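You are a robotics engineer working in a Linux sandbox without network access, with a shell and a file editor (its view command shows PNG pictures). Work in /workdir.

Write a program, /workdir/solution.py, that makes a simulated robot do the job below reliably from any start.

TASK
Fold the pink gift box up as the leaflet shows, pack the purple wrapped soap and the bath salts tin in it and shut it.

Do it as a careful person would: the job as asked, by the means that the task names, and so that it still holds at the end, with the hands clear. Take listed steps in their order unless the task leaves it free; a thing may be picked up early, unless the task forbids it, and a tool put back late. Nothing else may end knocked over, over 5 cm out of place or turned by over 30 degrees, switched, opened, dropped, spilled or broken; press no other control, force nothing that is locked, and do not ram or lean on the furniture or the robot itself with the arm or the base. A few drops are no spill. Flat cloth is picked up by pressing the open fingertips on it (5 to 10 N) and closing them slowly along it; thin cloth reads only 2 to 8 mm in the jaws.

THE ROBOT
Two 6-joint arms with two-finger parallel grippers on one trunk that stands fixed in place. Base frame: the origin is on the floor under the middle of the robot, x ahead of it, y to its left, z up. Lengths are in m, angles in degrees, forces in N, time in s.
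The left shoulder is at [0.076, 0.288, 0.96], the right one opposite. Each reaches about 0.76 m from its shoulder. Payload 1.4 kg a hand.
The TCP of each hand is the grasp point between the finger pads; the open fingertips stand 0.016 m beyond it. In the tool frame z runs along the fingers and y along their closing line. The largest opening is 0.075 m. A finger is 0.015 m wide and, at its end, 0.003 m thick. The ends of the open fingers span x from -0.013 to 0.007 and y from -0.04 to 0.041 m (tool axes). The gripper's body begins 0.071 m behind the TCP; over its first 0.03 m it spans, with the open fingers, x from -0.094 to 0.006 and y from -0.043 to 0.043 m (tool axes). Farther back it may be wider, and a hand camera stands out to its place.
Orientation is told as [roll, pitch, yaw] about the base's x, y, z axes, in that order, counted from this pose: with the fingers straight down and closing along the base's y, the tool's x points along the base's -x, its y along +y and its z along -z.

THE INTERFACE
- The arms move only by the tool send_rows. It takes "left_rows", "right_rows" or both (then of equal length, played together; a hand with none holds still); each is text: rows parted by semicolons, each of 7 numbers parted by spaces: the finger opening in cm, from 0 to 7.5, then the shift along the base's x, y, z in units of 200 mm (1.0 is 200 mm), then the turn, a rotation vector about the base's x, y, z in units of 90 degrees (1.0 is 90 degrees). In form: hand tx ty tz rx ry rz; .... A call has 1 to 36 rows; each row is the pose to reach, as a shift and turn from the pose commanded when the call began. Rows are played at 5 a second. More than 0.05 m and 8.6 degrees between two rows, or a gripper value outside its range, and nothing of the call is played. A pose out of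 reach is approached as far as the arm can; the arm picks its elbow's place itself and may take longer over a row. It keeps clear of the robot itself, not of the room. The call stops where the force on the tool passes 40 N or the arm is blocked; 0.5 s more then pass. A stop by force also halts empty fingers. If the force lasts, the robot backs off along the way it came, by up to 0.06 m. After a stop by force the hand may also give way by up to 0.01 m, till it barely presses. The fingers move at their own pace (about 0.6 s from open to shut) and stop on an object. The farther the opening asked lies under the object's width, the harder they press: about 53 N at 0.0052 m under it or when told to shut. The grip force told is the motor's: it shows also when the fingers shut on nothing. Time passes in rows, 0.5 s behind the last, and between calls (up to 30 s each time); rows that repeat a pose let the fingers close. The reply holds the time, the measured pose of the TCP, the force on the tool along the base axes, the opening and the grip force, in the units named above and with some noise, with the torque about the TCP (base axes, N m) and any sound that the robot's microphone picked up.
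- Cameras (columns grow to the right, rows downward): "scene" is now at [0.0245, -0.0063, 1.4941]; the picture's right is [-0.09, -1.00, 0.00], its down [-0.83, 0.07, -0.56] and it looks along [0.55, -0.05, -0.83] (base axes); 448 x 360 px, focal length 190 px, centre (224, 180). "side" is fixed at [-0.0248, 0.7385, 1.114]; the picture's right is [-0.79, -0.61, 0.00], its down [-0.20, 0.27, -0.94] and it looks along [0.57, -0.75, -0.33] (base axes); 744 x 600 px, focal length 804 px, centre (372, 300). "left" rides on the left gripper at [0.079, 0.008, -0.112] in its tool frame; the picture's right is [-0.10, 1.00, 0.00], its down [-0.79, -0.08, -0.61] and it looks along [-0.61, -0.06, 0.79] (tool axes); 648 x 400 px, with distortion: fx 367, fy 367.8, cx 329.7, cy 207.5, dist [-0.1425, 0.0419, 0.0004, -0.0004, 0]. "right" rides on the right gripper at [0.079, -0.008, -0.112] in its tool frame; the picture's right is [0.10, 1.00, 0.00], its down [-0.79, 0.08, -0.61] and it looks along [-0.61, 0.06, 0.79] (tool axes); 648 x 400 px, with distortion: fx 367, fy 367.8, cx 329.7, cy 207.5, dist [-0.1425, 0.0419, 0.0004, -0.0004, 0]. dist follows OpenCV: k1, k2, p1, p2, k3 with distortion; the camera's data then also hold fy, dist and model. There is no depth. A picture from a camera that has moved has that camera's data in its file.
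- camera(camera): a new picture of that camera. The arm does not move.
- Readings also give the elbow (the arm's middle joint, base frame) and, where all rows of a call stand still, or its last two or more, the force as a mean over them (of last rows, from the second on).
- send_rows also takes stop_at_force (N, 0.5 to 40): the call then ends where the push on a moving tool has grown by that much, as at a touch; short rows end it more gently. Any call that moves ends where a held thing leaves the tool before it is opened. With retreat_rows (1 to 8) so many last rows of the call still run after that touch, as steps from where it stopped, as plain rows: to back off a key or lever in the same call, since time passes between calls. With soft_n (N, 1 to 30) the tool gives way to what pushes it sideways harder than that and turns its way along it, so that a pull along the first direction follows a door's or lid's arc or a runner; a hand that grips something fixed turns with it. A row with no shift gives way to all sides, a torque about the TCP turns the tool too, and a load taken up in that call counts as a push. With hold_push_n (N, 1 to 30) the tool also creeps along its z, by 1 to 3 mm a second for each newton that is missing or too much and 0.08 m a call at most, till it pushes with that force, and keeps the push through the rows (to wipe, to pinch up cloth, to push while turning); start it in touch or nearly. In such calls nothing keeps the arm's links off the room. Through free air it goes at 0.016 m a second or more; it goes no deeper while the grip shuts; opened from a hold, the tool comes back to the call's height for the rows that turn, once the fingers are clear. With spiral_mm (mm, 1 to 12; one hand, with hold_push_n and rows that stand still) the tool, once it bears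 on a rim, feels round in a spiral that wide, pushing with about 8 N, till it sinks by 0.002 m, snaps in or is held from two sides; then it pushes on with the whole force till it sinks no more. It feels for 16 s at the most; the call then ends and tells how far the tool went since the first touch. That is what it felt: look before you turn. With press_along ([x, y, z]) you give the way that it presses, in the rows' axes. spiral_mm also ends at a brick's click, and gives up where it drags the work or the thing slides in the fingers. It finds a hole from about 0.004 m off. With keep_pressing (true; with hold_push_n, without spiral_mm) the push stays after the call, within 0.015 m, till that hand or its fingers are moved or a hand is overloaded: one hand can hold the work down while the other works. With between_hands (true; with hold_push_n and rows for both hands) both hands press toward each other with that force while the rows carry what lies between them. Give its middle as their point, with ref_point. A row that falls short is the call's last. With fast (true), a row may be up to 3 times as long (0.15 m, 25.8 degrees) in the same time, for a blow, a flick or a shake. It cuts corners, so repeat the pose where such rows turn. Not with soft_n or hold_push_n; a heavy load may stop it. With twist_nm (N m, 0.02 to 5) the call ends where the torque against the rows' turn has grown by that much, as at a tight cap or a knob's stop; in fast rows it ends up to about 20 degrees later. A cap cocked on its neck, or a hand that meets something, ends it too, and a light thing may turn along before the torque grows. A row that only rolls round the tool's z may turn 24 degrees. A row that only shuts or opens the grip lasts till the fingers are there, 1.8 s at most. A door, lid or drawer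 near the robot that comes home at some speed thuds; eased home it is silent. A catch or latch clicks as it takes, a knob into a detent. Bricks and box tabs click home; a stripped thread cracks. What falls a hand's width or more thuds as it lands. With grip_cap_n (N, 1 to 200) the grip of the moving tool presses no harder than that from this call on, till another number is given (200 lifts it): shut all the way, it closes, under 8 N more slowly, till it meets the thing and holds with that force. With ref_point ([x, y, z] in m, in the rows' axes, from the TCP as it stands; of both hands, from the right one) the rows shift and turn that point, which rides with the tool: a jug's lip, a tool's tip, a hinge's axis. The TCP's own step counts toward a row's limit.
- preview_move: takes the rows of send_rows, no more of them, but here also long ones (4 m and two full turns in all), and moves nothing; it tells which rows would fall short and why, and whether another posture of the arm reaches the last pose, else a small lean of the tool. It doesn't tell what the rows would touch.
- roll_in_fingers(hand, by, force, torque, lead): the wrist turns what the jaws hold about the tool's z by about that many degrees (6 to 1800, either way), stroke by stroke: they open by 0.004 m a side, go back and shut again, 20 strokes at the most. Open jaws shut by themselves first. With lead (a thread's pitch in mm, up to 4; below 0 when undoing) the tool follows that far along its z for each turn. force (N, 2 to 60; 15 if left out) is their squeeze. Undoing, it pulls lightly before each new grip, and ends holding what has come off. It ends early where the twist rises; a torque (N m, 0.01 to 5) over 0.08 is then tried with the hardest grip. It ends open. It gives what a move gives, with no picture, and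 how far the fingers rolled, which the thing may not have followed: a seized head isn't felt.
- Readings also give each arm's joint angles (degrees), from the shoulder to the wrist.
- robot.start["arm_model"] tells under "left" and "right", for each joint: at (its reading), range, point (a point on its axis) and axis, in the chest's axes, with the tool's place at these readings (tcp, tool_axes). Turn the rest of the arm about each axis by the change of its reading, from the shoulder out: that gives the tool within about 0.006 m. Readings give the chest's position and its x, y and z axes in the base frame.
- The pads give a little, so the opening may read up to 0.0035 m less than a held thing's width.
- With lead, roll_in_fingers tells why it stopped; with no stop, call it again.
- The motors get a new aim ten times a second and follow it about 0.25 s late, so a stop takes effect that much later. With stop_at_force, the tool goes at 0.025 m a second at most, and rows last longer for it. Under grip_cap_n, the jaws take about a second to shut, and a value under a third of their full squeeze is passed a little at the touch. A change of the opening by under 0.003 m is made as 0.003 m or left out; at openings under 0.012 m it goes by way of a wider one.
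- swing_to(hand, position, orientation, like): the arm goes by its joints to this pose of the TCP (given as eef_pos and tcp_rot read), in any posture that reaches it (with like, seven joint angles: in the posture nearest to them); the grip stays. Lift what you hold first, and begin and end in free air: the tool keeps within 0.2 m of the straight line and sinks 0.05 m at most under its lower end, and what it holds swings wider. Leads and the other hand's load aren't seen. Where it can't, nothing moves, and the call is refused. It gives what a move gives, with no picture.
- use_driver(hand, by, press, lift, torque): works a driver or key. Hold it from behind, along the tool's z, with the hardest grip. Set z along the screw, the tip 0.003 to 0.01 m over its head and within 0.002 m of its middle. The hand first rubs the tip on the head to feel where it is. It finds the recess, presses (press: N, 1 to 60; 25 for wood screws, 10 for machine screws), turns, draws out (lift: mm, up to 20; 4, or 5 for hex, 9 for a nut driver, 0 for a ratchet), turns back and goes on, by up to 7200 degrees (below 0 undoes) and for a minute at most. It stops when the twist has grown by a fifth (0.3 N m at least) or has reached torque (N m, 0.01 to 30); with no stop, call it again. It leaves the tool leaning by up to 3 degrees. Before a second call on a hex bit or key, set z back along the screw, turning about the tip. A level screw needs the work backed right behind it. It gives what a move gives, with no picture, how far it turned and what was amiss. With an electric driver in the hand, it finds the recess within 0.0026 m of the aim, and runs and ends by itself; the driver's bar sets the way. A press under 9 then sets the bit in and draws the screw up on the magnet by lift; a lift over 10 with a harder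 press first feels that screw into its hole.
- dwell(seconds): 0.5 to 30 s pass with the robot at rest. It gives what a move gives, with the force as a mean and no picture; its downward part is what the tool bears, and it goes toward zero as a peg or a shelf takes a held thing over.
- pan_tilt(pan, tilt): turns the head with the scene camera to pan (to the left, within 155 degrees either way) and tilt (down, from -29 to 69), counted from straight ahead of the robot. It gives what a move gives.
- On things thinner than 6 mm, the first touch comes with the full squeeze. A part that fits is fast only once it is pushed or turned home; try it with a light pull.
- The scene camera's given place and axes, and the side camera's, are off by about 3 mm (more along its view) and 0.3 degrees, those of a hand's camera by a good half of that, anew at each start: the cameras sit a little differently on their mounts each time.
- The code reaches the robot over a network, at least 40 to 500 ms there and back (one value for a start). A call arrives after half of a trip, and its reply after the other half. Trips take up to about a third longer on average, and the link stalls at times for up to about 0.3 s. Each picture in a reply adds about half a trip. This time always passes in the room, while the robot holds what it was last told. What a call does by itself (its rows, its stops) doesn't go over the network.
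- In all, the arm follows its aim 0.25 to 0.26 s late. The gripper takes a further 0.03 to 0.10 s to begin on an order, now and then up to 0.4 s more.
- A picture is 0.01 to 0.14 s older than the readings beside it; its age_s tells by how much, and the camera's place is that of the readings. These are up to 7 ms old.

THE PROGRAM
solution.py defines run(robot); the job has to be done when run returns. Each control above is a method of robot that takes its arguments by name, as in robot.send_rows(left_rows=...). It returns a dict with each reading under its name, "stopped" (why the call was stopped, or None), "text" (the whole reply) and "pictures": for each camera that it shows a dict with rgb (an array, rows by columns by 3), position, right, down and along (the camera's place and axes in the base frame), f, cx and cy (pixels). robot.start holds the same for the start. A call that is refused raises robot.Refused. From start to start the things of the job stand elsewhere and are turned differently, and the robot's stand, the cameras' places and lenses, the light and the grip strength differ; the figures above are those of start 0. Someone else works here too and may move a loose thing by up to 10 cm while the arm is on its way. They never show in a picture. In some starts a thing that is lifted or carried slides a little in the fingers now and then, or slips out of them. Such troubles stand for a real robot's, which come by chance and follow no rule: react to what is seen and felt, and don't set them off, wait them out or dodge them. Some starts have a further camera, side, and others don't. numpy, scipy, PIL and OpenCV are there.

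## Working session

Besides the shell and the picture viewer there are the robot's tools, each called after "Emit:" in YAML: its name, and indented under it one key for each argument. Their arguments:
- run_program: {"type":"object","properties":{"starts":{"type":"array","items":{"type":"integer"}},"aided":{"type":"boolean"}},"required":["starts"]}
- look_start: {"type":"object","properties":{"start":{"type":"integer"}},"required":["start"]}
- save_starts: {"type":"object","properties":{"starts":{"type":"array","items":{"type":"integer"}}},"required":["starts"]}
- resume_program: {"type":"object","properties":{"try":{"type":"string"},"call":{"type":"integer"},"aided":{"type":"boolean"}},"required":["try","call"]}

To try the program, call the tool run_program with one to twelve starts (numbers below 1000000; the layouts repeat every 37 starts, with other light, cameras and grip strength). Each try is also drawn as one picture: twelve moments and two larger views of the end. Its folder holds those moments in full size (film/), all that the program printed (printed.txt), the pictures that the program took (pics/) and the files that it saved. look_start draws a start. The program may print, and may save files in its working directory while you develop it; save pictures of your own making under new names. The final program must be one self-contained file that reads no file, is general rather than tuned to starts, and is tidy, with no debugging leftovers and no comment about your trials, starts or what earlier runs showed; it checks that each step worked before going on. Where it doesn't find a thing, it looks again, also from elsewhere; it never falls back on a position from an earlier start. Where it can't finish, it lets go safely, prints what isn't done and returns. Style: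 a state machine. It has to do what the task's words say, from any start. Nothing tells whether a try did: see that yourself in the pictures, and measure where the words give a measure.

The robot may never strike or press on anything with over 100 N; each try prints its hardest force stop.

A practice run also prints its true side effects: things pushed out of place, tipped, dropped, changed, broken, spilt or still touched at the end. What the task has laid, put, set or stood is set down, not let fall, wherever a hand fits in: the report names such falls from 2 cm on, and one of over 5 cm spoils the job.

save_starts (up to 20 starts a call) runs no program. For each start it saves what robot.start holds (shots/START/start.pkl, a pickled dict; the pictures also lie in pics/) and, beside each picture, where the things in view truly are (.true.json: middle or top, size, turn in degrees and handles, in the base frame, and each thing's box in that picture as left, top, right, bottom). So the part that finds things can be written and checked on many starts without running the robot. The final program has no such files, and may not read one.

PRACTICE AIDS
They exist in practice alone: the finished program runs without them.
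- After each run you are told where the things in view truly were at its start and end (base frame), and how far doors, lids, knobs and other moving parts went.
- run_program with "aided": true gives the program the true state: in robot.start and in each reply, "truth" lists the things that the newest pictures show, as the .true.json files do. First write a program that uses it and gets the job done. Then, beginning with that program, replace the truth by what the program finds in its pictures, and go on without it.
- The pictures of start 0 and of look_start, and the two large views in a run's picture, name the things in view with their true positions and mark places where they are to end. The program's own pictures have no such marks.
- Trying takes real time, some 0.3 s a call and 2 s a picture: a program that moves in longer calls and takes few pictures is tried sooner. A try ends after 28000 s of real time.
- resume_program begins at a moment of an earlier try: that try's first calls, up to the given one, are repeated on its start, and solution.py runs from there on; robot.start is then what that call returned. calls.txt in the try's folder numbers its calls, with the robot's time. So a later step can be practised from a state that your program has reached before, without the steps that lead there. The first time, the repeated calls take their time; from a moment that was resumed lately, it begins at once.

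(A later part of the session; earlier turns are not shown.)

```bash
cd /workdir; wc -l src/*.py; cat src/75_pack.py
```

```text
   136 src/10_geometry.py
   134 src/15_arm.py
   156 src/20_card.py
   191 src/30_vision.py
    90 src/35_room.py
   233 src/40_motion.py
   255 src/50_planner.py
   313 src/60_bench.py
   544 src/70_skills.py
   227 src/75_pack.py
   166 src/80_job.py
   140 src/90_dev.py
  2585 total
# ---------------------------------------------------------------- packing and shutting

class Pack:
    """Lifts a gift and sets it down in its half of the box."""
    PATIENCE = 7

    def __init__(self, gift):
        self.gift, self.label = gift, f'pack the {gift.name}'

    def grip(self, o):
        """The tool's pose on the gift, and the gift's place in the tool once the pads have squared it up."""
        gift, level = self.gift, turn(EZ * np.radians(o.roll))
        R = turn(EY * np.radians(o.lean)) @ DOWN
        canted = gift.place[:3, :3] @ level @ turn(EX * np.radians(o.cant))
        deep = gift.size[2] - 0.004 - gift.size[1] / 2 * abs(way(o.cant).imag) - 0.005 * abs(way(o.lean).imag)
        pose = tip_at(canted @ R, gift.place[:3, 3] - EZ * deep)
        return pose, inv(pose) @ frame(canted, gift.place[:3, 3])

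    def takes(self, bench):
        gift = self.gift

        def trace(o):
            pose, o.cost = self.grip(o)[0], abs(o.cant) / 40 + abs(o.lean) / 150
            return [raised(backed(pose, 0.02), 0.04), pose]

        options = choices(roll=range(0, 360, 20 if gift.round else 180), lean=(0, -12, 12, -25, 25, -38, 38),
                          cant=(0,) if gift.round else (0, -6, 6, -12, 12))
        ways = Ways(options, trace, [], 0.068, ignore=('tray', gift.name))
        return [o for arm in bench.arms.values() for o in bench.planner.picks(ways, arm, np.eye(4))]

    def setting(self, box, o):
        spot = np.array([o.half * (36 if self.gift.round else 31), 5, 2.5]) * MM + EZ * self.gift.size[2]
        return box.place @ frame(turn(EZ * np.radians(o.end)), spot) @ inv(self.grip(o)[1])

    def ways(self, bench):
        halves = [-np.sign(gift.spot[0]) for gift in bench.gifts if gift.spot is not None] or (1, -1)
        options = [SimpleNamespace(roll=o.roll, lean=o.lean, cant=o.cant, cost=o.cost, hand=o.arm.hand, errand=o.poses, half=half, end=end)
                   for o in self.takes(bench) for half in halves for end in ((0, 180) if self.gift.round else (90, -90))]

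        def trace(o):
            pose = self.setting(bench.box, o)
            o.support = apply(pose, TIP)
            return [raised(pose, 0.062), pose]

        return Ways(options, trace, [bench.box] * 2, self.gift.size[1] + 0.01, touch=('base',), shun=bench.box)

    def plans(self, bench):
        return [[self.ways(bench)], *Shut().plans(bench)]

    def aim(self, bench, o):
        """Hovers over the gift, and follows it till the hand's camera has it where it is expected."""
        gift = self.gift
        for _ in range(3):
            bench.travel(o.arm, raised(backed(self.grip(o)[0], 0.02), 0.04))
            before, found = gift.place, gift.find([o.arm.picture()], gift.place[:3, 3], 0.025)
            change = 0 if gift.round or found is None else (heading(found) - heading(before) + 90) % 180 - 90
            if found is None or abs(change) > 15:
                break
            gift.place = lying(*found[:2, 3], heading(before) + change, found[2, 3])
            if np.linalg.norm(found[:3, 3] - before[:3, 3]) < 0.01:
                return
        raise Setback(f'the {gift.name} is not where it was')

    def touch_down(self, arm, pose):
        """Lowers the open hand round the gift till a fingertip meets what the gift lies on. Gives the pose just above that."""
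        arm.go(backed(pose, 0.02), pose, step=0.012, hold=1)
        arm.settle()
        arm.go(Key(raised(pose, -0.012), push=-2 * EZ), step=0.004, hold=1)
        higher = -0.012 - arm.miss()[2]
        if higher > 0.009:
            raise Setback(f'the fingers do not get round the {self.gift.name}')
        arm.go(Key(raised(pose, higher + 0.001), push=NONE))
        return arm.aim()

    def do(self, bench, o):
        arm, gift = o.arm, self.gift
        bench.approach(arm, raised(self.setting(bench.box, o), 0.08), 0.068)
        seen_at_box = arm.chain
        bench.planner.things.pop(gift.name, None)
        bench.hunted = gift
        self.aim(bench, o)
        pose, held = self.grip(o)
        pose = self.touch_down(arm, pose)
        arm.go(Key(opening=gift.size[1] - 0.014), hold=7, grip_cap_n=gift.force)
        if not -0.006 < arm.width() - gift.size[1] < 0.009:
            raise Setback(f'the {gift.name} is not in the fingers')
        arm.load = gift.block(held)
        arm.go(raised(pose, 0.03), step=0.012, carrying=True)
        pose = self.setting(bench.box, o)
        bench.travel(arm, raised(pose, 0.062))
        arm.chain = seen_at_box
        arm.go(raised(pose, 0.05), pose, step=0.01, hold=1, carrying=True)
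        arm.go(Key(push=-2 * EZ), hold=1, carrying=True)
        if arm.miss()[2] < -0.012:
            arm.go(Key(raised(pose, 0.062), push=NONE), step=0.012, carrying=True)
            bench.travel(arm, raised(self.grip(o)[0], 0.03))
            raise Setback(f'the {gift.name} does not go in')
        arm.load, gift.place = None, pose @ held
        arm.go(Key(opening=gift.size[1] + 0.01, push=NONE), hold=3, grip_cap_n=200)
        arm.go(raised(pose, 0.08), step=0.015)


class Pull:
    """Hooks a gift that is too far off to be gripped, and draws it nearer."""
    PATIENCE = 5

    def __init__(self, gift):
        self.gift, self.label = gift, f'draw the {gift.name} nearer'

    def poses(self, o):
        place = self.gift.place @ frame(turn(EZ * np.radians(o.roll)))
        R = place[:3, :3] @ turn(EX * np.radians(o.lean)) @ turn(EZ * o.flip * np.pi / 2) @ DOWN
        return [tip_at(R, apply(place, np.array([0, y, z]) * MM)) for y, z in ((42, 30), (42, -11), (-30, -11), (-20, 30))]

    def plans(self, bench):
        def trace(o):
            o.cost, o.errand = o.lean / 150, self.poses(o)
            return o.errand

        away = [roll for roll in (0, 180) if self.gift.place[:2, 1] @ self.gift.place[:2, 3] * way(roll).real > 0]
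        options = choices(roll=away, flip=FLIPS, lean=(10, 20, 30, 40, 50))
        return [[Ways(options, trace, [], 0.045, ignore=('tray', self.gift.name), shun=bench.box)]]

    def do(self, bench, o):
        poses, bench.hunted = self.poses(o), self.gift
        bench.travel(o.arm, poses[0], 0.045)
        o.arm.go(*poses[1:], step=0.008)


class Shut:
    """One hand swings the lid over, while the other keeps the box from sliding and then tucks the flap in."""
    label, PATIENCE = 'shut the lid', 8
    # Angles of the back wall and the lid, the place on the lid that is pushed (mm), and the hand's lean.
    # The trailing finger goes down well behind the back wall, and then comes forward to back it.
    SWING = [(72, 18, 110, 35), (84, 28, 92, 35), (90, 40, 68, 35), (90, 53, 54, 35), (90, 66, 52, 35),
             (90, 66, 63, 35), (90, 73, 65, 30), (90, 80, 66, 26), (90, 90, 66, 21)]

    @staticmethod
    def state(box, wall, lid, flap=None):
        return box.bent({'back wall': wall, 'lid': lid, 'flap': box.angle['flap'] if flap is None else flap})

    def swing(self, box):
        """States of the box, with the place of the leading fingertip and the lean of its hand."""
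        wall, lid = box.angle['back wall'], box.angle['lid']
        if lid > 25:
            first = [(box, box.behind('lid', 0, 190, off), 35) for off in (45, 12, -2)]
        else:
            half = self.state(box, max(wall, (wall + 72) / 2), max(lid, (lid + 18) / 2))
            first = [(state, state.point(0, 255.6, -1.5, 'lid') + box.place[:3, :3] @ [0, off, -0.015], 35)
                     for state, off in ((box, 0.04), (box, 0.01), (half, 0.008))]
        states = [self.state(box, max(w, wall), max(a, min(lid, 63))) for w, a, _, _ in self.SWING]
        places = np.array([y for _, _, y, _ in self.SWING])
        if lid > 25:
            # A lid that has been bent before does not take the back wall along, so the trailing finger has to.
            places = np.minimum(places, 67) + 5 * (np.arange(len(places)) == 5)
        return first + [(state, state.behind('lid', 0, 122.7 + y, -2), row[3]) for state, y, row in zip(states, places, self.SWING)]

    @staticmethod
    def pushing(box, o, point, lean):
        H = box.hinge('back wall')
        x, _, z = apply(inv(H), point) / MM
        return astride(H, o, 90 - lean, x + 1j * z, inner_tip(o, 0.078))

    def tuck(self, box):
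        """States of the box, with the place of the shut fingertips."""
        over, on_flap = self.state(box, 90, 63), [self.state(box, 90, *angles) for angles in ((63,), (63, 85), (63, 114), (72, 110))]
        return ([(box, box.point(0, -100, 60))] + [(over, box.point(0, y, z)) for y, z in ((-77, 42), (-112, 55), (-114, 98))]
                + [(over, over.behind('flap', 0, 314, 18))]
                + [(state, state.behind('flap', 0, 284.6, off)) for state, off in zip(on_flap, (6, 0, 0, 0))])

    def plans(self, bench):
        box = bench.box
        swing, tuck = self.swing(box), self.tuck(box)
        swing = swing[:9:-1] + swing[:10]

        def trace(o):
            o.cost, o.support = abs(o.tilt) / 150, box.point(0, 0, 0)
            return [self.pushing(box, o, point, lean) for _, point, lean in swing]

        holder = Ways(choices(flip=FLIPS, tilt=TILTS, y=[0]), trace, [state for state, _, _ in swing], 0.075,
                      skip=(*BACK_EARS, 'back wall', 'lid', 'flap'))
        worker = Ways(fingertip_options(), lambda o: [tip_at(box.place[:3, :3] @ o.R, point) for _, point in tuck],
                      [state for state, _ in tuck], 0.0, touch=('flap', *FRONT))
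        return [[worker, holder]]

    @staticmethod
    def sink(arm):
        """Presses harder, little by little, till the fingertip is down at its aim."""
        while arm.miss()[2] < 0 and arm.push[2] > -9:
            arm.go(Key(push=arm.push - EZ), hold=1)

    def do(self, bench, o, holder):
        arm, other, rig = o.arm, holder.arm, bench.rig
        R = bench.box.place[:3, :3] @ o.R
        bench.approach(arm, tip_at(R, self.tuck(bench.box)[0][1]), 0.0)
        bench.approach(other, self.pushing(bench.box, holder, *self.swing(bench.box)[0][1:]), 0.075)
        box = bench.box
        swing = [self.pushing(box, holder, point, lean) for _, point, lean in self.swing(box)]
        tuck, back, rest = [tip_at(R, point) for _, point in self.tuck(box)], box.place[:3, 1], box.angle['flap']
        bench.expect({'back wall': 89, 'lid': 91, 'flap': 87}, {'back wall': 52, 'lid': 45, 'flap': rest},
                     {'back wall': 85, 'lid': 65, 'flap': rest}, low=-15, high=8)
        arm.go(tuck[1], step=0.01)
        other.contact = inner_tip(holder, 0.075)
        other.go(swing[1], step=0.01)
        pushes = ((0.5, 0), (1, 0), (1.5, 0), (2, 0.5), (1.5, 1.5), (0.5, 2.5), (0.5, 2))
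        other.go(*(Key(pose, push=-back * a - EZ * b) for pose, (a, b) in zip(swing[2:], pushes)), Key(push=-1.5 * EZ), step=0.008, hold=1)
        arm.go(*tuck[2:6], step=0.012)
        other.contact, trims = inner_tip(holder, -0.075), {arm: NONE, other: NONE}
        for lid, flap, pose in [(63, angle, swing[8]) for angle in np.arange(114, rest + 3, -13)[::-1]] + [(72, 112, swing[9])]:
            state = self.state(box, 90, lid, flap)
            push = state.frames['flap'][:3, 2] * 0.1 * min(flap - rest, 55)
            servo(rig, {arm: Key(tip_at(R, state.behind('flap', 0, 284.6)), push=push),
                        other: Key(pose, push=-back * (0.5 + 0.8 * push @ back) - 1.5 * EZ)}, trims)
        other.contact = inner_tip(holder, 0.075)
        other.go(Key(swing[10], push=other.push * [1, 1, 0] - 3 * EZ), step=0.004, hold=1)
        if other.miss()[2] < -0.008:
            bench.expect({'back wall': 52, 'lid': 45, 'flap': 60}, low=-20, high=20)
            other.go(Key(swing[8], push=NONE), step=0.008)
            arm.go(Key(push=NONE), shift(-0.04 * back) @ arm.aim(), step=0.01)
            other.go(*swing[7::-1], step=0.015)
            raise Setback('the flap does not go in')
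        self.sink(other)
        rig.move({arm: [Key(push=NONE), shift(-0.03 * back) @ arm.aim()], other: [Key(push=other.push * EZ - back), Key()]}, step=0.01)
        other.go(Key(swing[11], push=-back - 2.5 * EZ), step=0.004, hold=2)
        self.sink(other)
        rig.wait(30)
        other.go(Key(push=NONE), *swing[7::-1], step=0.015)
```

```bash
cd /workdir; cat src/70_skills.py
```

```text
# ---------------------------------------------------------------- holding and moving the box
# A skill gives plans: the ways of its worker and its holder, then those of later steps that should suit the same place.
# An option o has a flip (which finger is the inner one), a tilt along its crease and a place y (mm) on it.

FLIPS = (1, -1)
TILTS = (-30, -15, 0, 15, 30)


def astride(H, o, plane, point, at=TIP):
    """The tool in a plane that stands on the crease H, with its point at on point (mm outward + 1j mm upward)."""
    F, tilt = bend(plane)[:3, :3], way(o.tilt)
    z, y = -(tilt.real * F[:, 0] + tilt.imag * F[:, 1]), o.flip * F[:, 2]
    R = H[:3, :3] @ np.array([np.cross(y, z), y, z]).T
    return frame(R, apply(H, np.array([point.real, o.y, point.imag]) * MM) - R @ at)


def inner_tip(o, opening):
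    return TIP + EY * o.flip * opening / 2


def tip_at(R, point):
    return frame(R, point - R @ TIP)


@functools.cache
def postures():
    return [(lean, turn(np.radians(lean) * np.array([d.real, d.imag, 0])) @ turn(EZ * roll) @ DOWN)
            for lean in (0, 14, 28, 40, 52) for d in way(np.arange(16 if lean else 1) * 22.5) for roll in np.arange(12) * np.pi / 6]


def fingertip_options():
    """Orientations, in the box's frame, for pushing with the shut fingertips."""
    return [SimpleNamespace(R=R, cost=lean / 300) for lean, R in postures()]


def side_options(sides, places, tilts=(-40, -20, 0, 20, 40)):
    """Grips on side walls. Places and tilts count toward the lid."""
    options = choices(side=sides, flip=FLIPS, tilt=tilts, y=places)
    for o in options:
        o.cost, rearward = abs(o.tilt) / 200, CREASES[o.side][1, 1]
        o.tilt, o.y = o.tilt * rearward, o.y * rearward
    return options


def flat_options(places, cost=0.0):
    """Holds with both fingertips on card that lies on the table, at these places along the box."""
    options = choices(side=[None], roll=range(0, 360, 30), lean=(-40, -20, 0, 20, 40), y=places)
    for o in options:
        o.cost = cost + abs(o.lean) / 150
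    return options


def on_side(box, o):
    return astride(box.hinge(o.side), o, box.angle[o.side], 30 * way(box.angle[o.side]))


def on_flat(box, o):
    R = box.place[:3, :3] @ turn(EZ * np.radians(o.roll)) @ turn(EY * np.radians(o.lean)) @ DOWN
    return tip_at(R, box.point(0, o.y, 1.5))


def hold_ways(options, boxes, opening=0.026):
    """Ways to take hold of the box, to keep it while it passes through these states, and to let go."""
    def trace(o):
        poses = [(on_side if o.side else on_flat)(box, o) for box in boxes]
        o.support = apply(poses[0], TIP)
        return [backed(pose, 0.045) if o.side else raised(pose, 0.06) for pose in (poses[0], poses[-1])] + poses

    return Ways(options, trace, [boxes[0], boxes[-1], *boxes], opening, touch=(*SIDES, 'base', 'lid'))


def press_on(bench, o, opening, force):
    bench.approach(o.arm, raised(on_flat(bench.box, o), 0.06), opening)
    o.arm.go(raised(on_flat(bench.box, o), 0.01), step=0.015)
    o.arm.go(on_flat(bench.box, o), Key(push=-force * EZ), step=0.004)


def take_hold(bench, o, pose_on, opening=0.028):
    bench.approach(o.arm, backed(pose_on(bench.box, o), 0.045), opening)
    o.arm.go(pose_on(bench.box, o), step=0.012, hold=1)
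    o.arm.settle(1, 0.0015)
    o.arm.go(Key(opening=0.0), hold=3)


def let_go(arm, opening=0.022, distance=0.05):
    arm.go(Key(opening=opening, push=NONE), hold=2, grip_cap_n=200)
    arm.go(arm.chain.way_out(arm.aim(), distance), step=0.015)


def servo(rig, goals, trims, rounds=3, within=0.003):
    """Moves arms to their keys, and trims their pushes till their fingertips are there."""
    for _ in range(rounds):
        rig.move({arm: [key._replace(push=key.push + trims[arm])] for arm, key in goals.items()}, step=0.004)
        if max(np.linalg.norm(arm.miss()) for arm in goals) < within:
            break
        for arm in goals:
            trims[arm] = np.clip(trims[arm] + arm.miss() * [120, 120, 300], -4, 4)


class Carry:
    """Slides the box over the table, by a side wall or, while it is flat, under the open fingertips."""

    @staticmethod
    def grips(box):
        sides = [name for name in SIDES if box.angle[name] > 60]
        if sides:
            return hold_ways(side_options(sides, (0,), np.arange(-40, 41, 20) - box.angle['base'] / 2), [box])
        return hold_ways(flat_options((0,)), [box], 0.075)

    @staticmethod
    @contextlib.contextmanager
    def following(bench, arm):
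        """Takes it that the box goes with the hand, however far that gets."""
        held = inv(arm.pose()) @ bench.box.place
        try:
            yield arm.aim()
        finally:
            bench.box = bench.box.at(levelled(arm.pose() @ held))

    def do(self, bench, o):
        arm = o.arm
        if o.side:
            take_hold(bench, o, on_side)
            with self.following(bench, arm) as pose:
                arm.go(*(raised(move @ pose, 0.003) for move in o.moves), o.moves[-1] @ pose, step=0.015, turn_step=3.5, carrying=True)
            let_go(arm)
        else:
            press_on(bench, o, 0.075, 9)
            with self.following(bench, arm) as pose:
                drags = np.diff([apply(move @ pose, TIP) for move in o.moves], axis=0)
                arm.go(*(Key(move @ pose, push=-9 * EZ + 3 * drag / (np.linalg.norm(drag) + 0.003))
                         for move, drag in zip(o.moves[1:], drags)), step=0.012, turn_step=2.5, hold=1)
            arm.go(Key(arm.pose(), push=-4 * EZ), Key(push=NONE), raised(arm.pose(), 0.07), step=0.015)


# ---------------------------------------------------------------- folding

class Stroke:
    """Pins the card with one fingertip and folds a flap with the other.

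    A low flap is pinched by its edge, and rises as the hand leans. It springs back by more than half, but after a stroke
    or two it is steep enough to slide on the pad, and the closing finger sweeps it over.
    """
    # Length of the flap, places along it, and how far it must go over in order to rest where it should.
    FLAPS = {'side': (51.2, (-36, -12, 12, 36), 145), 'wing': (43.4, (-12, 0, 12), 166), 'flap': (42.4, (-24, 0, 24), 108)}
    # The hand's outward lean (its dip) when the outer fingertip grazes the table, and when it is beyond the table's edge.
    GRAZE, BEYOND = 2.8, 8
    PATIENCE = 14

    def __init__(self, name):
        self.name, self.label = name, f'fold the {name}'
        self.length, self.places, self.top = self.FLAPS[name.split()[-1]]

    def edge(self, angle, behind):
        """The flap's edge as seen from a pin that is so far behind the crease (mm outward + 1j mm upward)."""
        return (self.length - 1.5j) * way(angle) + behind - 1.5j

    def behind(self, angle, opening):
        return opening - self.edge(angle, 0).real

    @staticmethod
    def rest(angle):
        """Where a flap comes to rest that was folded so far."""
        return 0.62 * (angle - 10)

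    def lift(self, start, dip, most, behind):
        """Steps of the flap's angle, the hand's lean and its opening (mm), while the edge sticks to the pad."""
        angles = np.linspace(start, start + 75, 151)
        edges = self.edge(angles, behind)
        leans = np.degrees(np.angle(edges) - np.arcsin(np.clip((edges[0] * way(dip)).imag / np.abs(edges), -1, 1)))
        return np.c_[angles, leans, (edges * way(-leans)).real][leans <= most][::-10][::-1]

    def sweep(self, start, most, behind):
        """The same while the edge slides up the pad, till at last the fingertip bears on the flap's back."""
        steps = []
        for angle in np.linspace(start, self.top, int(max(self.top - start, 0) / 5) + 2):
            lean = np.clip(angle - 80, 0, most)
            opening = (self.edge(angle, behind) * way(-lean)).real
            if angle > 90 + lean:
                opening = (behind * way(angle).imag + 1.5 + 1.5 * way(angle).real) / way(angle - lean).imag
            if steps and (opening < 7 or angle > 90 + lean and abs(opening * way(lean) - behind) < 13):
                break
            steps.append((angle, lean, opening))
        return np.array(steps)

    def pin(self, box):
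        return -23 * EZ - 4 * box.hinge(self.name)[:3, 0]

    def key(self, box, o, lean, opening, height=0, wider=0):
        pose = astride(box.hinge(self.name), o, 90 + lean, -o.behind - 0.3 * wider + 1.5j, inner_tip(o, (opening + wider) * MM))
        return Key(backed(pose, height * MM), (opening + wider) * MM)

    def opened(self, box, o, height=0):
        """The open hand astride the flap."""
        opening = self.edge(box.angle[self.name], o.behind).real
        return self.key(box, o, -o.dip, opening, height, min(74.5 - opening, 18))

    def hovering(self, box, o):
        return self.opened(box, o, 32 + self.edge(box.angle[self.name], 0).imag)

    def plans(self, bench):
        box, mosts = bench.box, (20, 28, 36, 44)
        start, H = box.angle[self.name], box.hinge(self.name)
        behind, dips = min(52, self.behind(start, 64)), (0,) if start > 20 else (self.GRAZE, self.BEYOND)
        paths = {(dip, most): self.sweep(start, most, behind) if start > 25 else self.lift(start, dip, most, behind)
                 for dip in dips for most in mosts}

        def trace(o):
            o.behind, path = behind, paths[o.dip, o.most]
            gain = self.rest(path[-1, 0]) - start
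            o.cost = abs(o.tilt) / 150 + abs(o.y) / 500 + o.most / 1000 + 0.5 * (o.dip == self.GRAZE and start < 12)
            o.cost += (self.top - path[-1, 0]) / 60 if start > 25 else np.interp(gain, (2, 5, 9, 17), (3, 0.6, 0.3, 0))
            pin, near, far = (apply(H, np.array([(x - behind, o.y + y, 0) for y in (-7, 7)]) * MM) for x in (0, 60, 76))
            o.support = [pin.mean(0), far.mean(0)] if o.dip == self.GRAZE else pin
            if o.dip == self.BEYOND:
                o.void = near
            return [self.hovering(box, o).pose, *(self.key(box, o, *path[i, 1:]).pose for i in (0, len(path) // 2, -1))]

        return [[Ways(choices(flip=FLIPS, tilt=TILTS, y=self.places, dip=dips, most=mosts), trace, [box] * 4, 0.065,
                      skip=family(self.name) | {parent(self.name)}, press=self.pin(box))]]

    def felt(self, box, o):
        """The hand's lean, and how far its pin is behind the crease (mm), as the arm's readings have them."""
        pose = inv(box.hinge(self.name)) @ o.arm.pose()
        return np.degrees(np.arctan2(pose[0, 2], -pose[2, 2])), -apply(pose, inner_tip(o, o.arm.width()))[0] / MM

    def pin_down(self, box, o, aim):
        """Sets the pin on the card. A grazing fingertip is trimmed till it is on the table, yet light enough to slide."""
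        arm, lean = o.arm, -o.dip
        arm.go(self.opened(box, o, 8)._replace(push=NONE), step=0.015, hold=1)
        arm.settle(1, 0.002)
        arm.contact = inner_tip(o, arm.opening)
        arm.go(self.opened(box, o), Key(push=self.pin(box)), step=0.004)
        o.behind += np.clip(self.felt(box, o)[1] - o.behind, -6, 7)
        NOTE('down', self, o, box)
        for _ in range(4 if o.dip == self.GRAZE else 0):
            error = aim - self.felt(box, o)[0]
            if abs(error) > 0.6:
                lean += np.clip(error, -0.9, 0.9)
                arm.go(self.key(box, o, lean, arm.opening / MM))
        return lean

    def squeeze(self, box, o, steps, **options):
        """Moves through steps of lean and opening while the pad bears on the edge with a force that the pin can hold."""
        o.arm.contact = inner_tip(o, steps[0][1] * MM)
        keys = [self.key(box, o, lean, opening)._replace(opening=(opening - 7) * MM) for lean, opening in steps]
        o.arm.go(*keys, step=0.02, turn_step=8, grip_cap_n=10, **options)

    def do(self, bench, o):
        arm = o.arm
        bench.approach(arm, *self.hovering(bench.box, o)[:2])
        box, start = bench.box, bench.box.angle[self.name]
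        lean = self.pin_down(box, o, bench.random.uniform(-1.9, -1.3))
        bench.expect({self.name: start}, high=50)
        if start < 42:
            self.squeeze(box, o, [(lean, self.edge(start if o.dip else 52, o.behind).real)], hold=4 if o.dip else 7)
            NOTE('seize', self, o, box)
        if start >= 42 or not o.dip and arm.width() / MM < self.edge(48, o.behind).real:
            path = self.sweep(max(start, 65), o.most, o.behind)
            arm.contact = inner_tip(o, path[:, 2].mean() * MM)
            arm.go(*(self.key(box, o, *step) for step in path[:, 1:]), step=0.02, turn_step=8, hold=2, grip_cap_n=200)
        else:
            o.behind = np.clip(self.behind(start, arm.width() / MM), o.behind - 5, o.behind + 5)
            path = self.lift(start, o.dip, o.most, o.behind)
            self.squeeze(box, o, path[1:, 1:], hold=1)
        top, lean, opening = path[-1]
        NOTE(f'top {top:.0f}', self, o, box)
        bench.expect({self.name: max(start, self.rest(top))}, high=20)
        bench.rig.wait(15 if top > self.top - 15 else 4)
        back = np.linspace((lean, opening), (min(lean, 12), min(self.edge(start, o.behind).real + 15, 74)), 7)[1:]
        arm.go(*(self.key(box, o, *step) for step in back), Key(push=NONE), self.key(box, o, *back[-1], 70))


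class Ear:
    """One hand holds the opposite side, or else pins the card, while the other turns an ear in."""
    PATIENCE = 6

    def __init__(self, name, top):
        self.name, self.top, self.label = name, top, f'fold the {name}'

    def on_ear(self, box, o, angle=None):
        angle = box.angle[self.name] if angle is None else angle
        return astride(box.hinge(self.name), o, angle, 44 * way(angle))

    def plans(self, bench):
        box, up = bench.box, np.sign(bench.box.hinge(self.name)[2, 1])
        angles = np.linspace(box.angle[self.name], self.top, 6)

        def trace(o):
            poses = [self.on_ear(box, o, angle) for angle in angles]
            # The finger that ends between the ear and the side needs room there, and more if its broad half is toward the crease.
            broad = poses[0][:3, 0] @ (box.hinge(self.name) @ bend(angles[0]))[:3, 0] > 0
            from_crease = 44 + 26 / np.tan(np.radians(o.tilt * up)) - (15 if broad else 6.5)
            o.cost = abs(o.tilt * up - 85) / 100 + float(shortfall((from_crease * way(self.top).imag - 9) / 3))
            return [backed(poses[0], 0.045), *poses]

        worker = Ways(choices(flip=FLIPS, tilt=up * np.array([55, 65, 75, 85, 95, 105, 115]), y=[3 * up]), trace, [box] * 7, 0.02,
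                      skip=(self.name, parent(self.name)))
        holds = side_options([opposite(parent(self.name))], (-25, 0, 20)) + flat_options((0, 200), 0.45)
        return [[worker, hold_ways(holds, [box])]]

    def do(self, bench, o, holder):
        if holder.side:
            take_hold(bench, holder, on_side)
        else:
            press_on(bench, holder, 0.028, 12)
        take_hold(bench, o, self.on_ear, 0.024)
        box, rest = bench.box, 0.56 * self.top
        bench.expect({self.name: rest}, high=20)
        o.arm.go(*(self.on_ear(box, o, angle) for angle in np.linspace(box.angle[self.name], self.top, 30)[1:]), hold=1)
        bench.rig.wait(15)
        o.arm.go(*(self.on_ear(box, o, angle) for angle in np.linspace(self.top, rest, 12)[1:]))
        let_go(o.arm, 0.02)
        let_go(holder.arm)


def tuck_in(arm, pose_at):
    """Squeezes the rolled front wall, which brings its tabs over their slots, and drags them in with the sliding pads."""
    for height in (24, 12, 24, 8, 22):
        arm.go(Key(pose_at(height), 0.018, NONE), step=0.004, hold=1, grip_cap_n=200)
        arm.go(Key(opening=0.0), hold=5)
        if arm.width() < 0.012:
            before = arm.pose()[2, 3]
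            arm.go(Key(push=-20 * EZ), hold=1)
            for force in (16, 10, 6):
                arm.go(Key(), hold=3, grip_cap_n=force)
            arm.go(Key(arm.pose(), push=NONE))
            if arm.pose()[2, 3] < before - 0.006:
                return


class RollFront:
    """Raises the front wall and rolls it over the ears, in one sweep of a fingertip.

    A step is the inner fingertip's place (mm), the hand's plane, its opening (mm) and its push, all round the front crease.
    """
    label, PATIENCE = 'roll the front wall in', 7
    ROLLED = dict(zip(FRONT, (90, 76, 103)))
    SPRUNG = [dict(zip(FRONT, (wall, curl, curl))) for wall in (25, 47, 68) for curl in (5, 28, 52, 85)]
    NARROWING = (-25 + 24j, 90, 25, 0), (-19 + 24j, 90, 18, 0)

    @staticmethod
    def curled(box):
        return box.angle['wall top'] + box.angle['inner wall'] > 70

    @staticmethod
    def over(curl, nearer=0):
        reach, opening = (np.interp(curl, (0, 45, 105, 120, 150), values) for values in ((36, 36, 36, 37, 44), (0, 55, 55, 52, 37)))
        return 51.1j + 6.7 * way(90 + curl / 2) + (reach - nearer - 3j) * way(90 + curl), 90, opening, 5j * way(90 + curl)

    @staticmethod
    def cupping(wall, off=0, back=0):
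        """The outer fingertip is behind a curled wall, and the inner one on the curl."""
        plane = max(45, wall - 12)
        outer = (np.interp(wall - plane, (3, 12), (44, 37)) - (3 + off) * 1j) * way(wall) + back * way(plane)
        return outer + (48 + off) * way(plane + 90), plane, 45 + off, 2.5j * way(wall) * (not off)

    def steps(self, box):
        """The steps that get behind the wall, those that raise it most of the way, and those that bring its top over."""
        wall = box.angle['front wall']
        if self.curled(box):
            return ([self.cupping(wall, 6, back) for back in (50, 20, 0)], [self.cupping(a) for a in np.linspace(wall, 78, 5)],
                    [self.cupping(a) for a in (84, 91)])
        # A top that has been bent before gives way sooner than the wall, so it is pushed nearer to its crease.
        curl, nearer = max(box.angle['wall top'] + box.angle['inner wall'], 0), 14 * (wall > 25)
        spot = 51.1 + 6.7 * way(curl / 2) + (32.2 - nearer - 3j) * way(curl)
        up = [(spot * way(a), 55 + 35 * max(0, a - 30) / 60, 0, 2.2j * way(a + curl)) for a in range(15, 91, 15)]
        return ([(point, 55, 0, 0) for point in (150 + 60j, 135 + 40j, 115 + 14j, 88 + 8j)], up[:5],
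                up[5:] + [self.over(a, nearer * min(1, 1.7 - a / 75)) for a in np.linspace(curl + 15, 90, 6)])

    @staticmethod
    def key(H, o, point, plane, opening, push):
        pose = astride(H, o, plane, point, inner_tip(o, (opening + 3) * MM))
        return Key(pose, opening * MM, H[:3, :3] @ [np.real(push), 0, np.imag(push)])

    def plans(self, bench):
        box, (under, up, over) = bench.box, self.steps(bench.box)
        sweep = [under[0], under[-1], up[2], over[0], self.over(60), self.over(105), (-10 + 10j, 90, 7, 0)]

        def trace(o):
            o.cost = abs(o.tilt) / 60 + abs(o.y) / 150
            return [self.key(box.hinge('front wall'), o, *step).pose for step in sweep]

        worker = Ways(choices(flip=FLIPS, tilt=TILTS, y=(-30, -15, 0, 15, 30)), trace, [box] * len(sweep), 0.045,
                      skip=(*FRONT, *FRONT_EARS, 'base'))
        holds = side_options(SIDES, (0, 10, 20))
        for o in holds:
            o.cost += max(72 - box.angle[opposite(o.side)], 0) / 8 * (box.angle[opposite(o.side)] < box.angle[o.side])
        rolling = [box.bent({**dict.fromkeys(SIDES + FRONT_EARS, 89), **dict(zip(FRONT, (90, curl, 8)))}) for curl in (0, 15, 30, 55, 90)]
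        return [[worker, hold_ways(holds, [box, box.bent({'base': 10}), *rolling])]]

    def do(self, bench, o, holder):
        """The held side leans out, so that the rising wall gets under its ear, and is then stood up for the roll."""
        def place():
            return levelled(other.pose() @ inv(other.aim()) @ offset @ box.place)

        def keys(*steps):
            return [self.key(box.at(place()).hinge('front wall'), o, *step) for step in steps]

        arm, other, curled = o.arm, holder.arm, self.curled(bench.box)
        take_hold(bench, holder, on_side)
        bench.box = bench.box.bent({holder.side: 85 if curled else 73})
        other.go(Key(on_side(bench.box, holder), push=-2 * EZ), step=0.005)
        bench.approach(arm, *self.key(bench.box.hinge('front wall'), o, *self.steps(bench.box)[0][0])[:2])
        box, level, offset = bench.box, other.aim(), other.aim() @ inv(other.pose())
        under, up, over = self.steps(box)
        bench.expect({**self.ROLLED, **dict.fromkeys(FRONT_EARS + SIDES, 88)},
                     *({**dict.fromkeys(FRONT_EARS + SIDES, 77), **front} for front in self.SPRUNG),
                     {name: box.angle[name] for name in FRONT + FRONT_EARS + SIDES}, low=-10, high=10)
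        under = keys(*under[1:])
        if box.angle['front wall'] < 20:
            other.go(box.bent({'base': 10}).frames['base'] @ inv(box.frames['base']) @ level, turn_step=3, hold=1)
        arm.go(*under, step=0.012)
        other.go(level, Key(push=-10 * EZ), turn_step=3)
        arm.go(*keys(*up), step=0.008)
        other.go(on_side(box.bent({holder.side: 89}), holder) @ inv(on_side(box, holder)) @ level, turn_step=3)
        arm.go(*keys(*over), step=0.008, hold=1)
        if arm.miss() @ box.place[:3, 1] > 0.012 + 0.013 * curled:
            raise Setback('the front wall is stuck')
        for curl in (105, 120, 135, 150):
            for push in (-5j, -1.5 - 5j, -2.5 - 8j, -2.5 - 8j, -3.5 - 11j, -3.5 - 11j, -4.5 - 14j, -5.5 - 17j):
                arm.go(*keys((*self.over(curl)[:3], push if curl < 130 else 1j * push.imag)), step=0.008, hold=1)
                short = -arm.miss()[2]
                if short < 0.005:
                    break
                arm.go(*keys((*self.over(curl - 25)[:3], -1.5 - 2j)), step=0.008)
            if short > 0.009:
                raise Setback('the front wall does not get over the ears')
        arm.go(*keys(*self.NARROWING), step=0.004, hold=1)
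        bench.box = bench.box.at(place())
        tuck_in(arm, lambda height: LockFront.pose(bench.box, o, -3.4 + height * 1j))
        let_go(arm, 0.03, 0.085)
        let_go(other)


class LockFront:
    """Presses on the rolled wall till its tabs are home. While they have not clicked, it is squeezed first."""
    label, PATIENCE = 'click the front wall home', 7

    @staticmethod
    def pose(box, o, point):
        return astride(box.hinge('front wall'), o, 90, point)

    def plans(self, bench):
        def trace(o):
            o.cost, o.support = abs(o.tilt) / 50, bench.box.point(0, -67, 0)
            return [self.pose(bench.box, o, -4 + height * 1j) for height in (90, 55, 12)]

        return [[Ways(choices(flip=FLIPS, tilt=TILTS, y=[0]), trace, [bench.box] * 3, 0.03, skip=FRONT + FRONT_EARS)]]

    def do(self, bench, o):
        def pose(point):
            return self.pose(bench.box, o, point)

        arm, across = o.arm, bench.box.place[:3, 1]
        bench.approach(arm, pose(-4 + 90j), 0.036)
        bench.expect(dict.fromkeys(FRONT, 90), RollFront.ROLLED, *RollFront.SPRUNG, low=-20, high=20)
        if bench.rig.clicks < 2:
            arm.go(pose(-4 + 60j), pose(-3.4 + 24j), step=0.012, hold=1)
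            arm.settle()
            tuck_in(arm, lambda height: pose(-3.4 + height * 1j))
            bench.box = bench.box.at(shift((apply(arm.pose(), TIP) - bench.box.point(0, -68.1, 0)) @ across * across) @ bench.box.place)
            arm.go(Key(opening=0.024), hold=2, grip_cap_n=200)
        arm.go(pose(-4 + 74j), step=0.015, hold=1)
        arm.go(Key(opening=0.0), hold=3)
        arm.go(pose(-5 + 57j), step=0.005, hold=1)
        arm.settle()
        arm.go(pose(-5 + 53j), step=0.003)
        for force in (10, 20):
            arm.go(Key(push=-force * EZ), hold=2)
        arm.go(Key(push=NONE), pose(-5 + 100j))
        bench.pressed += 1


class RaiseBack:
    """Folds the back wall up by pinning the lid and tipping the rest over onto it. The lid stays flat for its own folds."""
    label, PATIENCE = 'fold the back wall up', 7

    @staticmethod
    def tipped(box, angle):
        return box.bent({'base': angle, 'back wall': 0, 'lid': 0})

    def pushing(self, box, o, angle, off=0):
        R = box.place[:3, :3] @ turn(-EX * np.radians(0.4 * angle)) @ o.R
        return tip_at(R, self.tipped(box, angle).behind('front wall', 0, -107.5, off))

    @staticmethod
    def pinning(box, o, height=0):
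        return tip_at(box.place[:3, :3] @ o.R, box.point(0, 200, 1.5 + height, 'lid'))

    def plans(self, bench):
        box = bench.box
        angles = np.linspace(box.angle['base'] + box.angle['back wall'], 90, 5)

        def pin(o):
            o.support = box.point(0, 200, 0)
            return [self.pinning(box, o, 60), self.pinning(self.tipped(box, 90), o)]

        worker = Ways(fingertip_options(), lambda o: [self.pushing(box, o, angles[0], 25), *(self.pushing(box, o, a) for a in angles)],
                      [self.tipped(box, a) for a in (angles[0], *angles)], 0.0, touch=FRONT)
        return [[worker, Ways(fingertip_options()[::2], pin, [box, self.tipped(box, 90)], 0.0, touch=('lid',))]]

    def do(self, bench, o, holder):
        arm, other = o.arm, holder.arm
        bench.approach(other, self.pinning(bench.box, holder, 60), 0.0)
        box = bench.box
        start = box.angle['base'] + box.angle['back wall']
        states = [box.bent({'back wall': box.angle['back wall'] * t, 'lid': box.angle['lid'] * t}) for t in (1, 0.7, 0.4, 0)]
        other.go(self.pinning(box, holder, 8), step=0.02)
        other.go(*(self.pinning(state, holder) for state in states), Key(push=-15 * EZ), step=0.005)
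        bench.box = self.tipped(box, start)
        bench.approach(arm, self.pushing(box, o, start, 25), 0.0)
        box = bench.box
        bench.fixed['back wall'] = 0
        bench.expect({'base': 50, 'lid': 1}, {'base': 0, 'back wall': 40, 'lid': 3}, low=-20, high=20)

        def key(angle):
            return Key(self.pushing(box, o, angle), push=self.tipped(box, angle).frames['base'][:3, 1] * (1 + 5 * angle / 90))

        arm.go(*(key(angle) for angle in np.linspace(start, 90, 10)), step=0.01)
        servo(bench.rig, {arm: key(91)}, {arm: NONE}, 5)
        bench.rig.wait(25)
        arm.go(*(Key(self.pushing(box, o, angle), push=NONE) for angle in (80, 65, 50, 40)), self.pushing(box, o, 40, 30), step=0.01)
        other.go(Key(push=NONE), self.pinning(box, holder, 60), step=0.02)


class SetDown:
    """Stands the tipped box on its base again."""
    label, PATIENCE = 'stand the box on its base', 5

    @staticmethod
    def states(box, count):
        return [box.bent({'base': box.angle['base'] * (1 - t), 'back wall': box.angle['base'] * t}) for t in np.linspace(0, 1, count)]

    def plans(self, bench):
        return [[hold_ways(side_options(SIDES, (-20, 0), (-45, -35, -25, -15)), self.states(bench.box, 3))]]

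    def do(self, bench, o):
        take_hold(bench, o, on_side)
        states = self.states(bench.box, 8)
        bench.fixed['base'], bench.box = 0, states[-1]
        bench.expect({name: bench.box.angle[name] for name in ('back wall', 'lid')}, states[0].angle, low=-20, high=10)
        o.arm.go(*(on_side(state, o) for state in states[1:]), turn_step=3, hold=1)
        let_go(o.arm)
```

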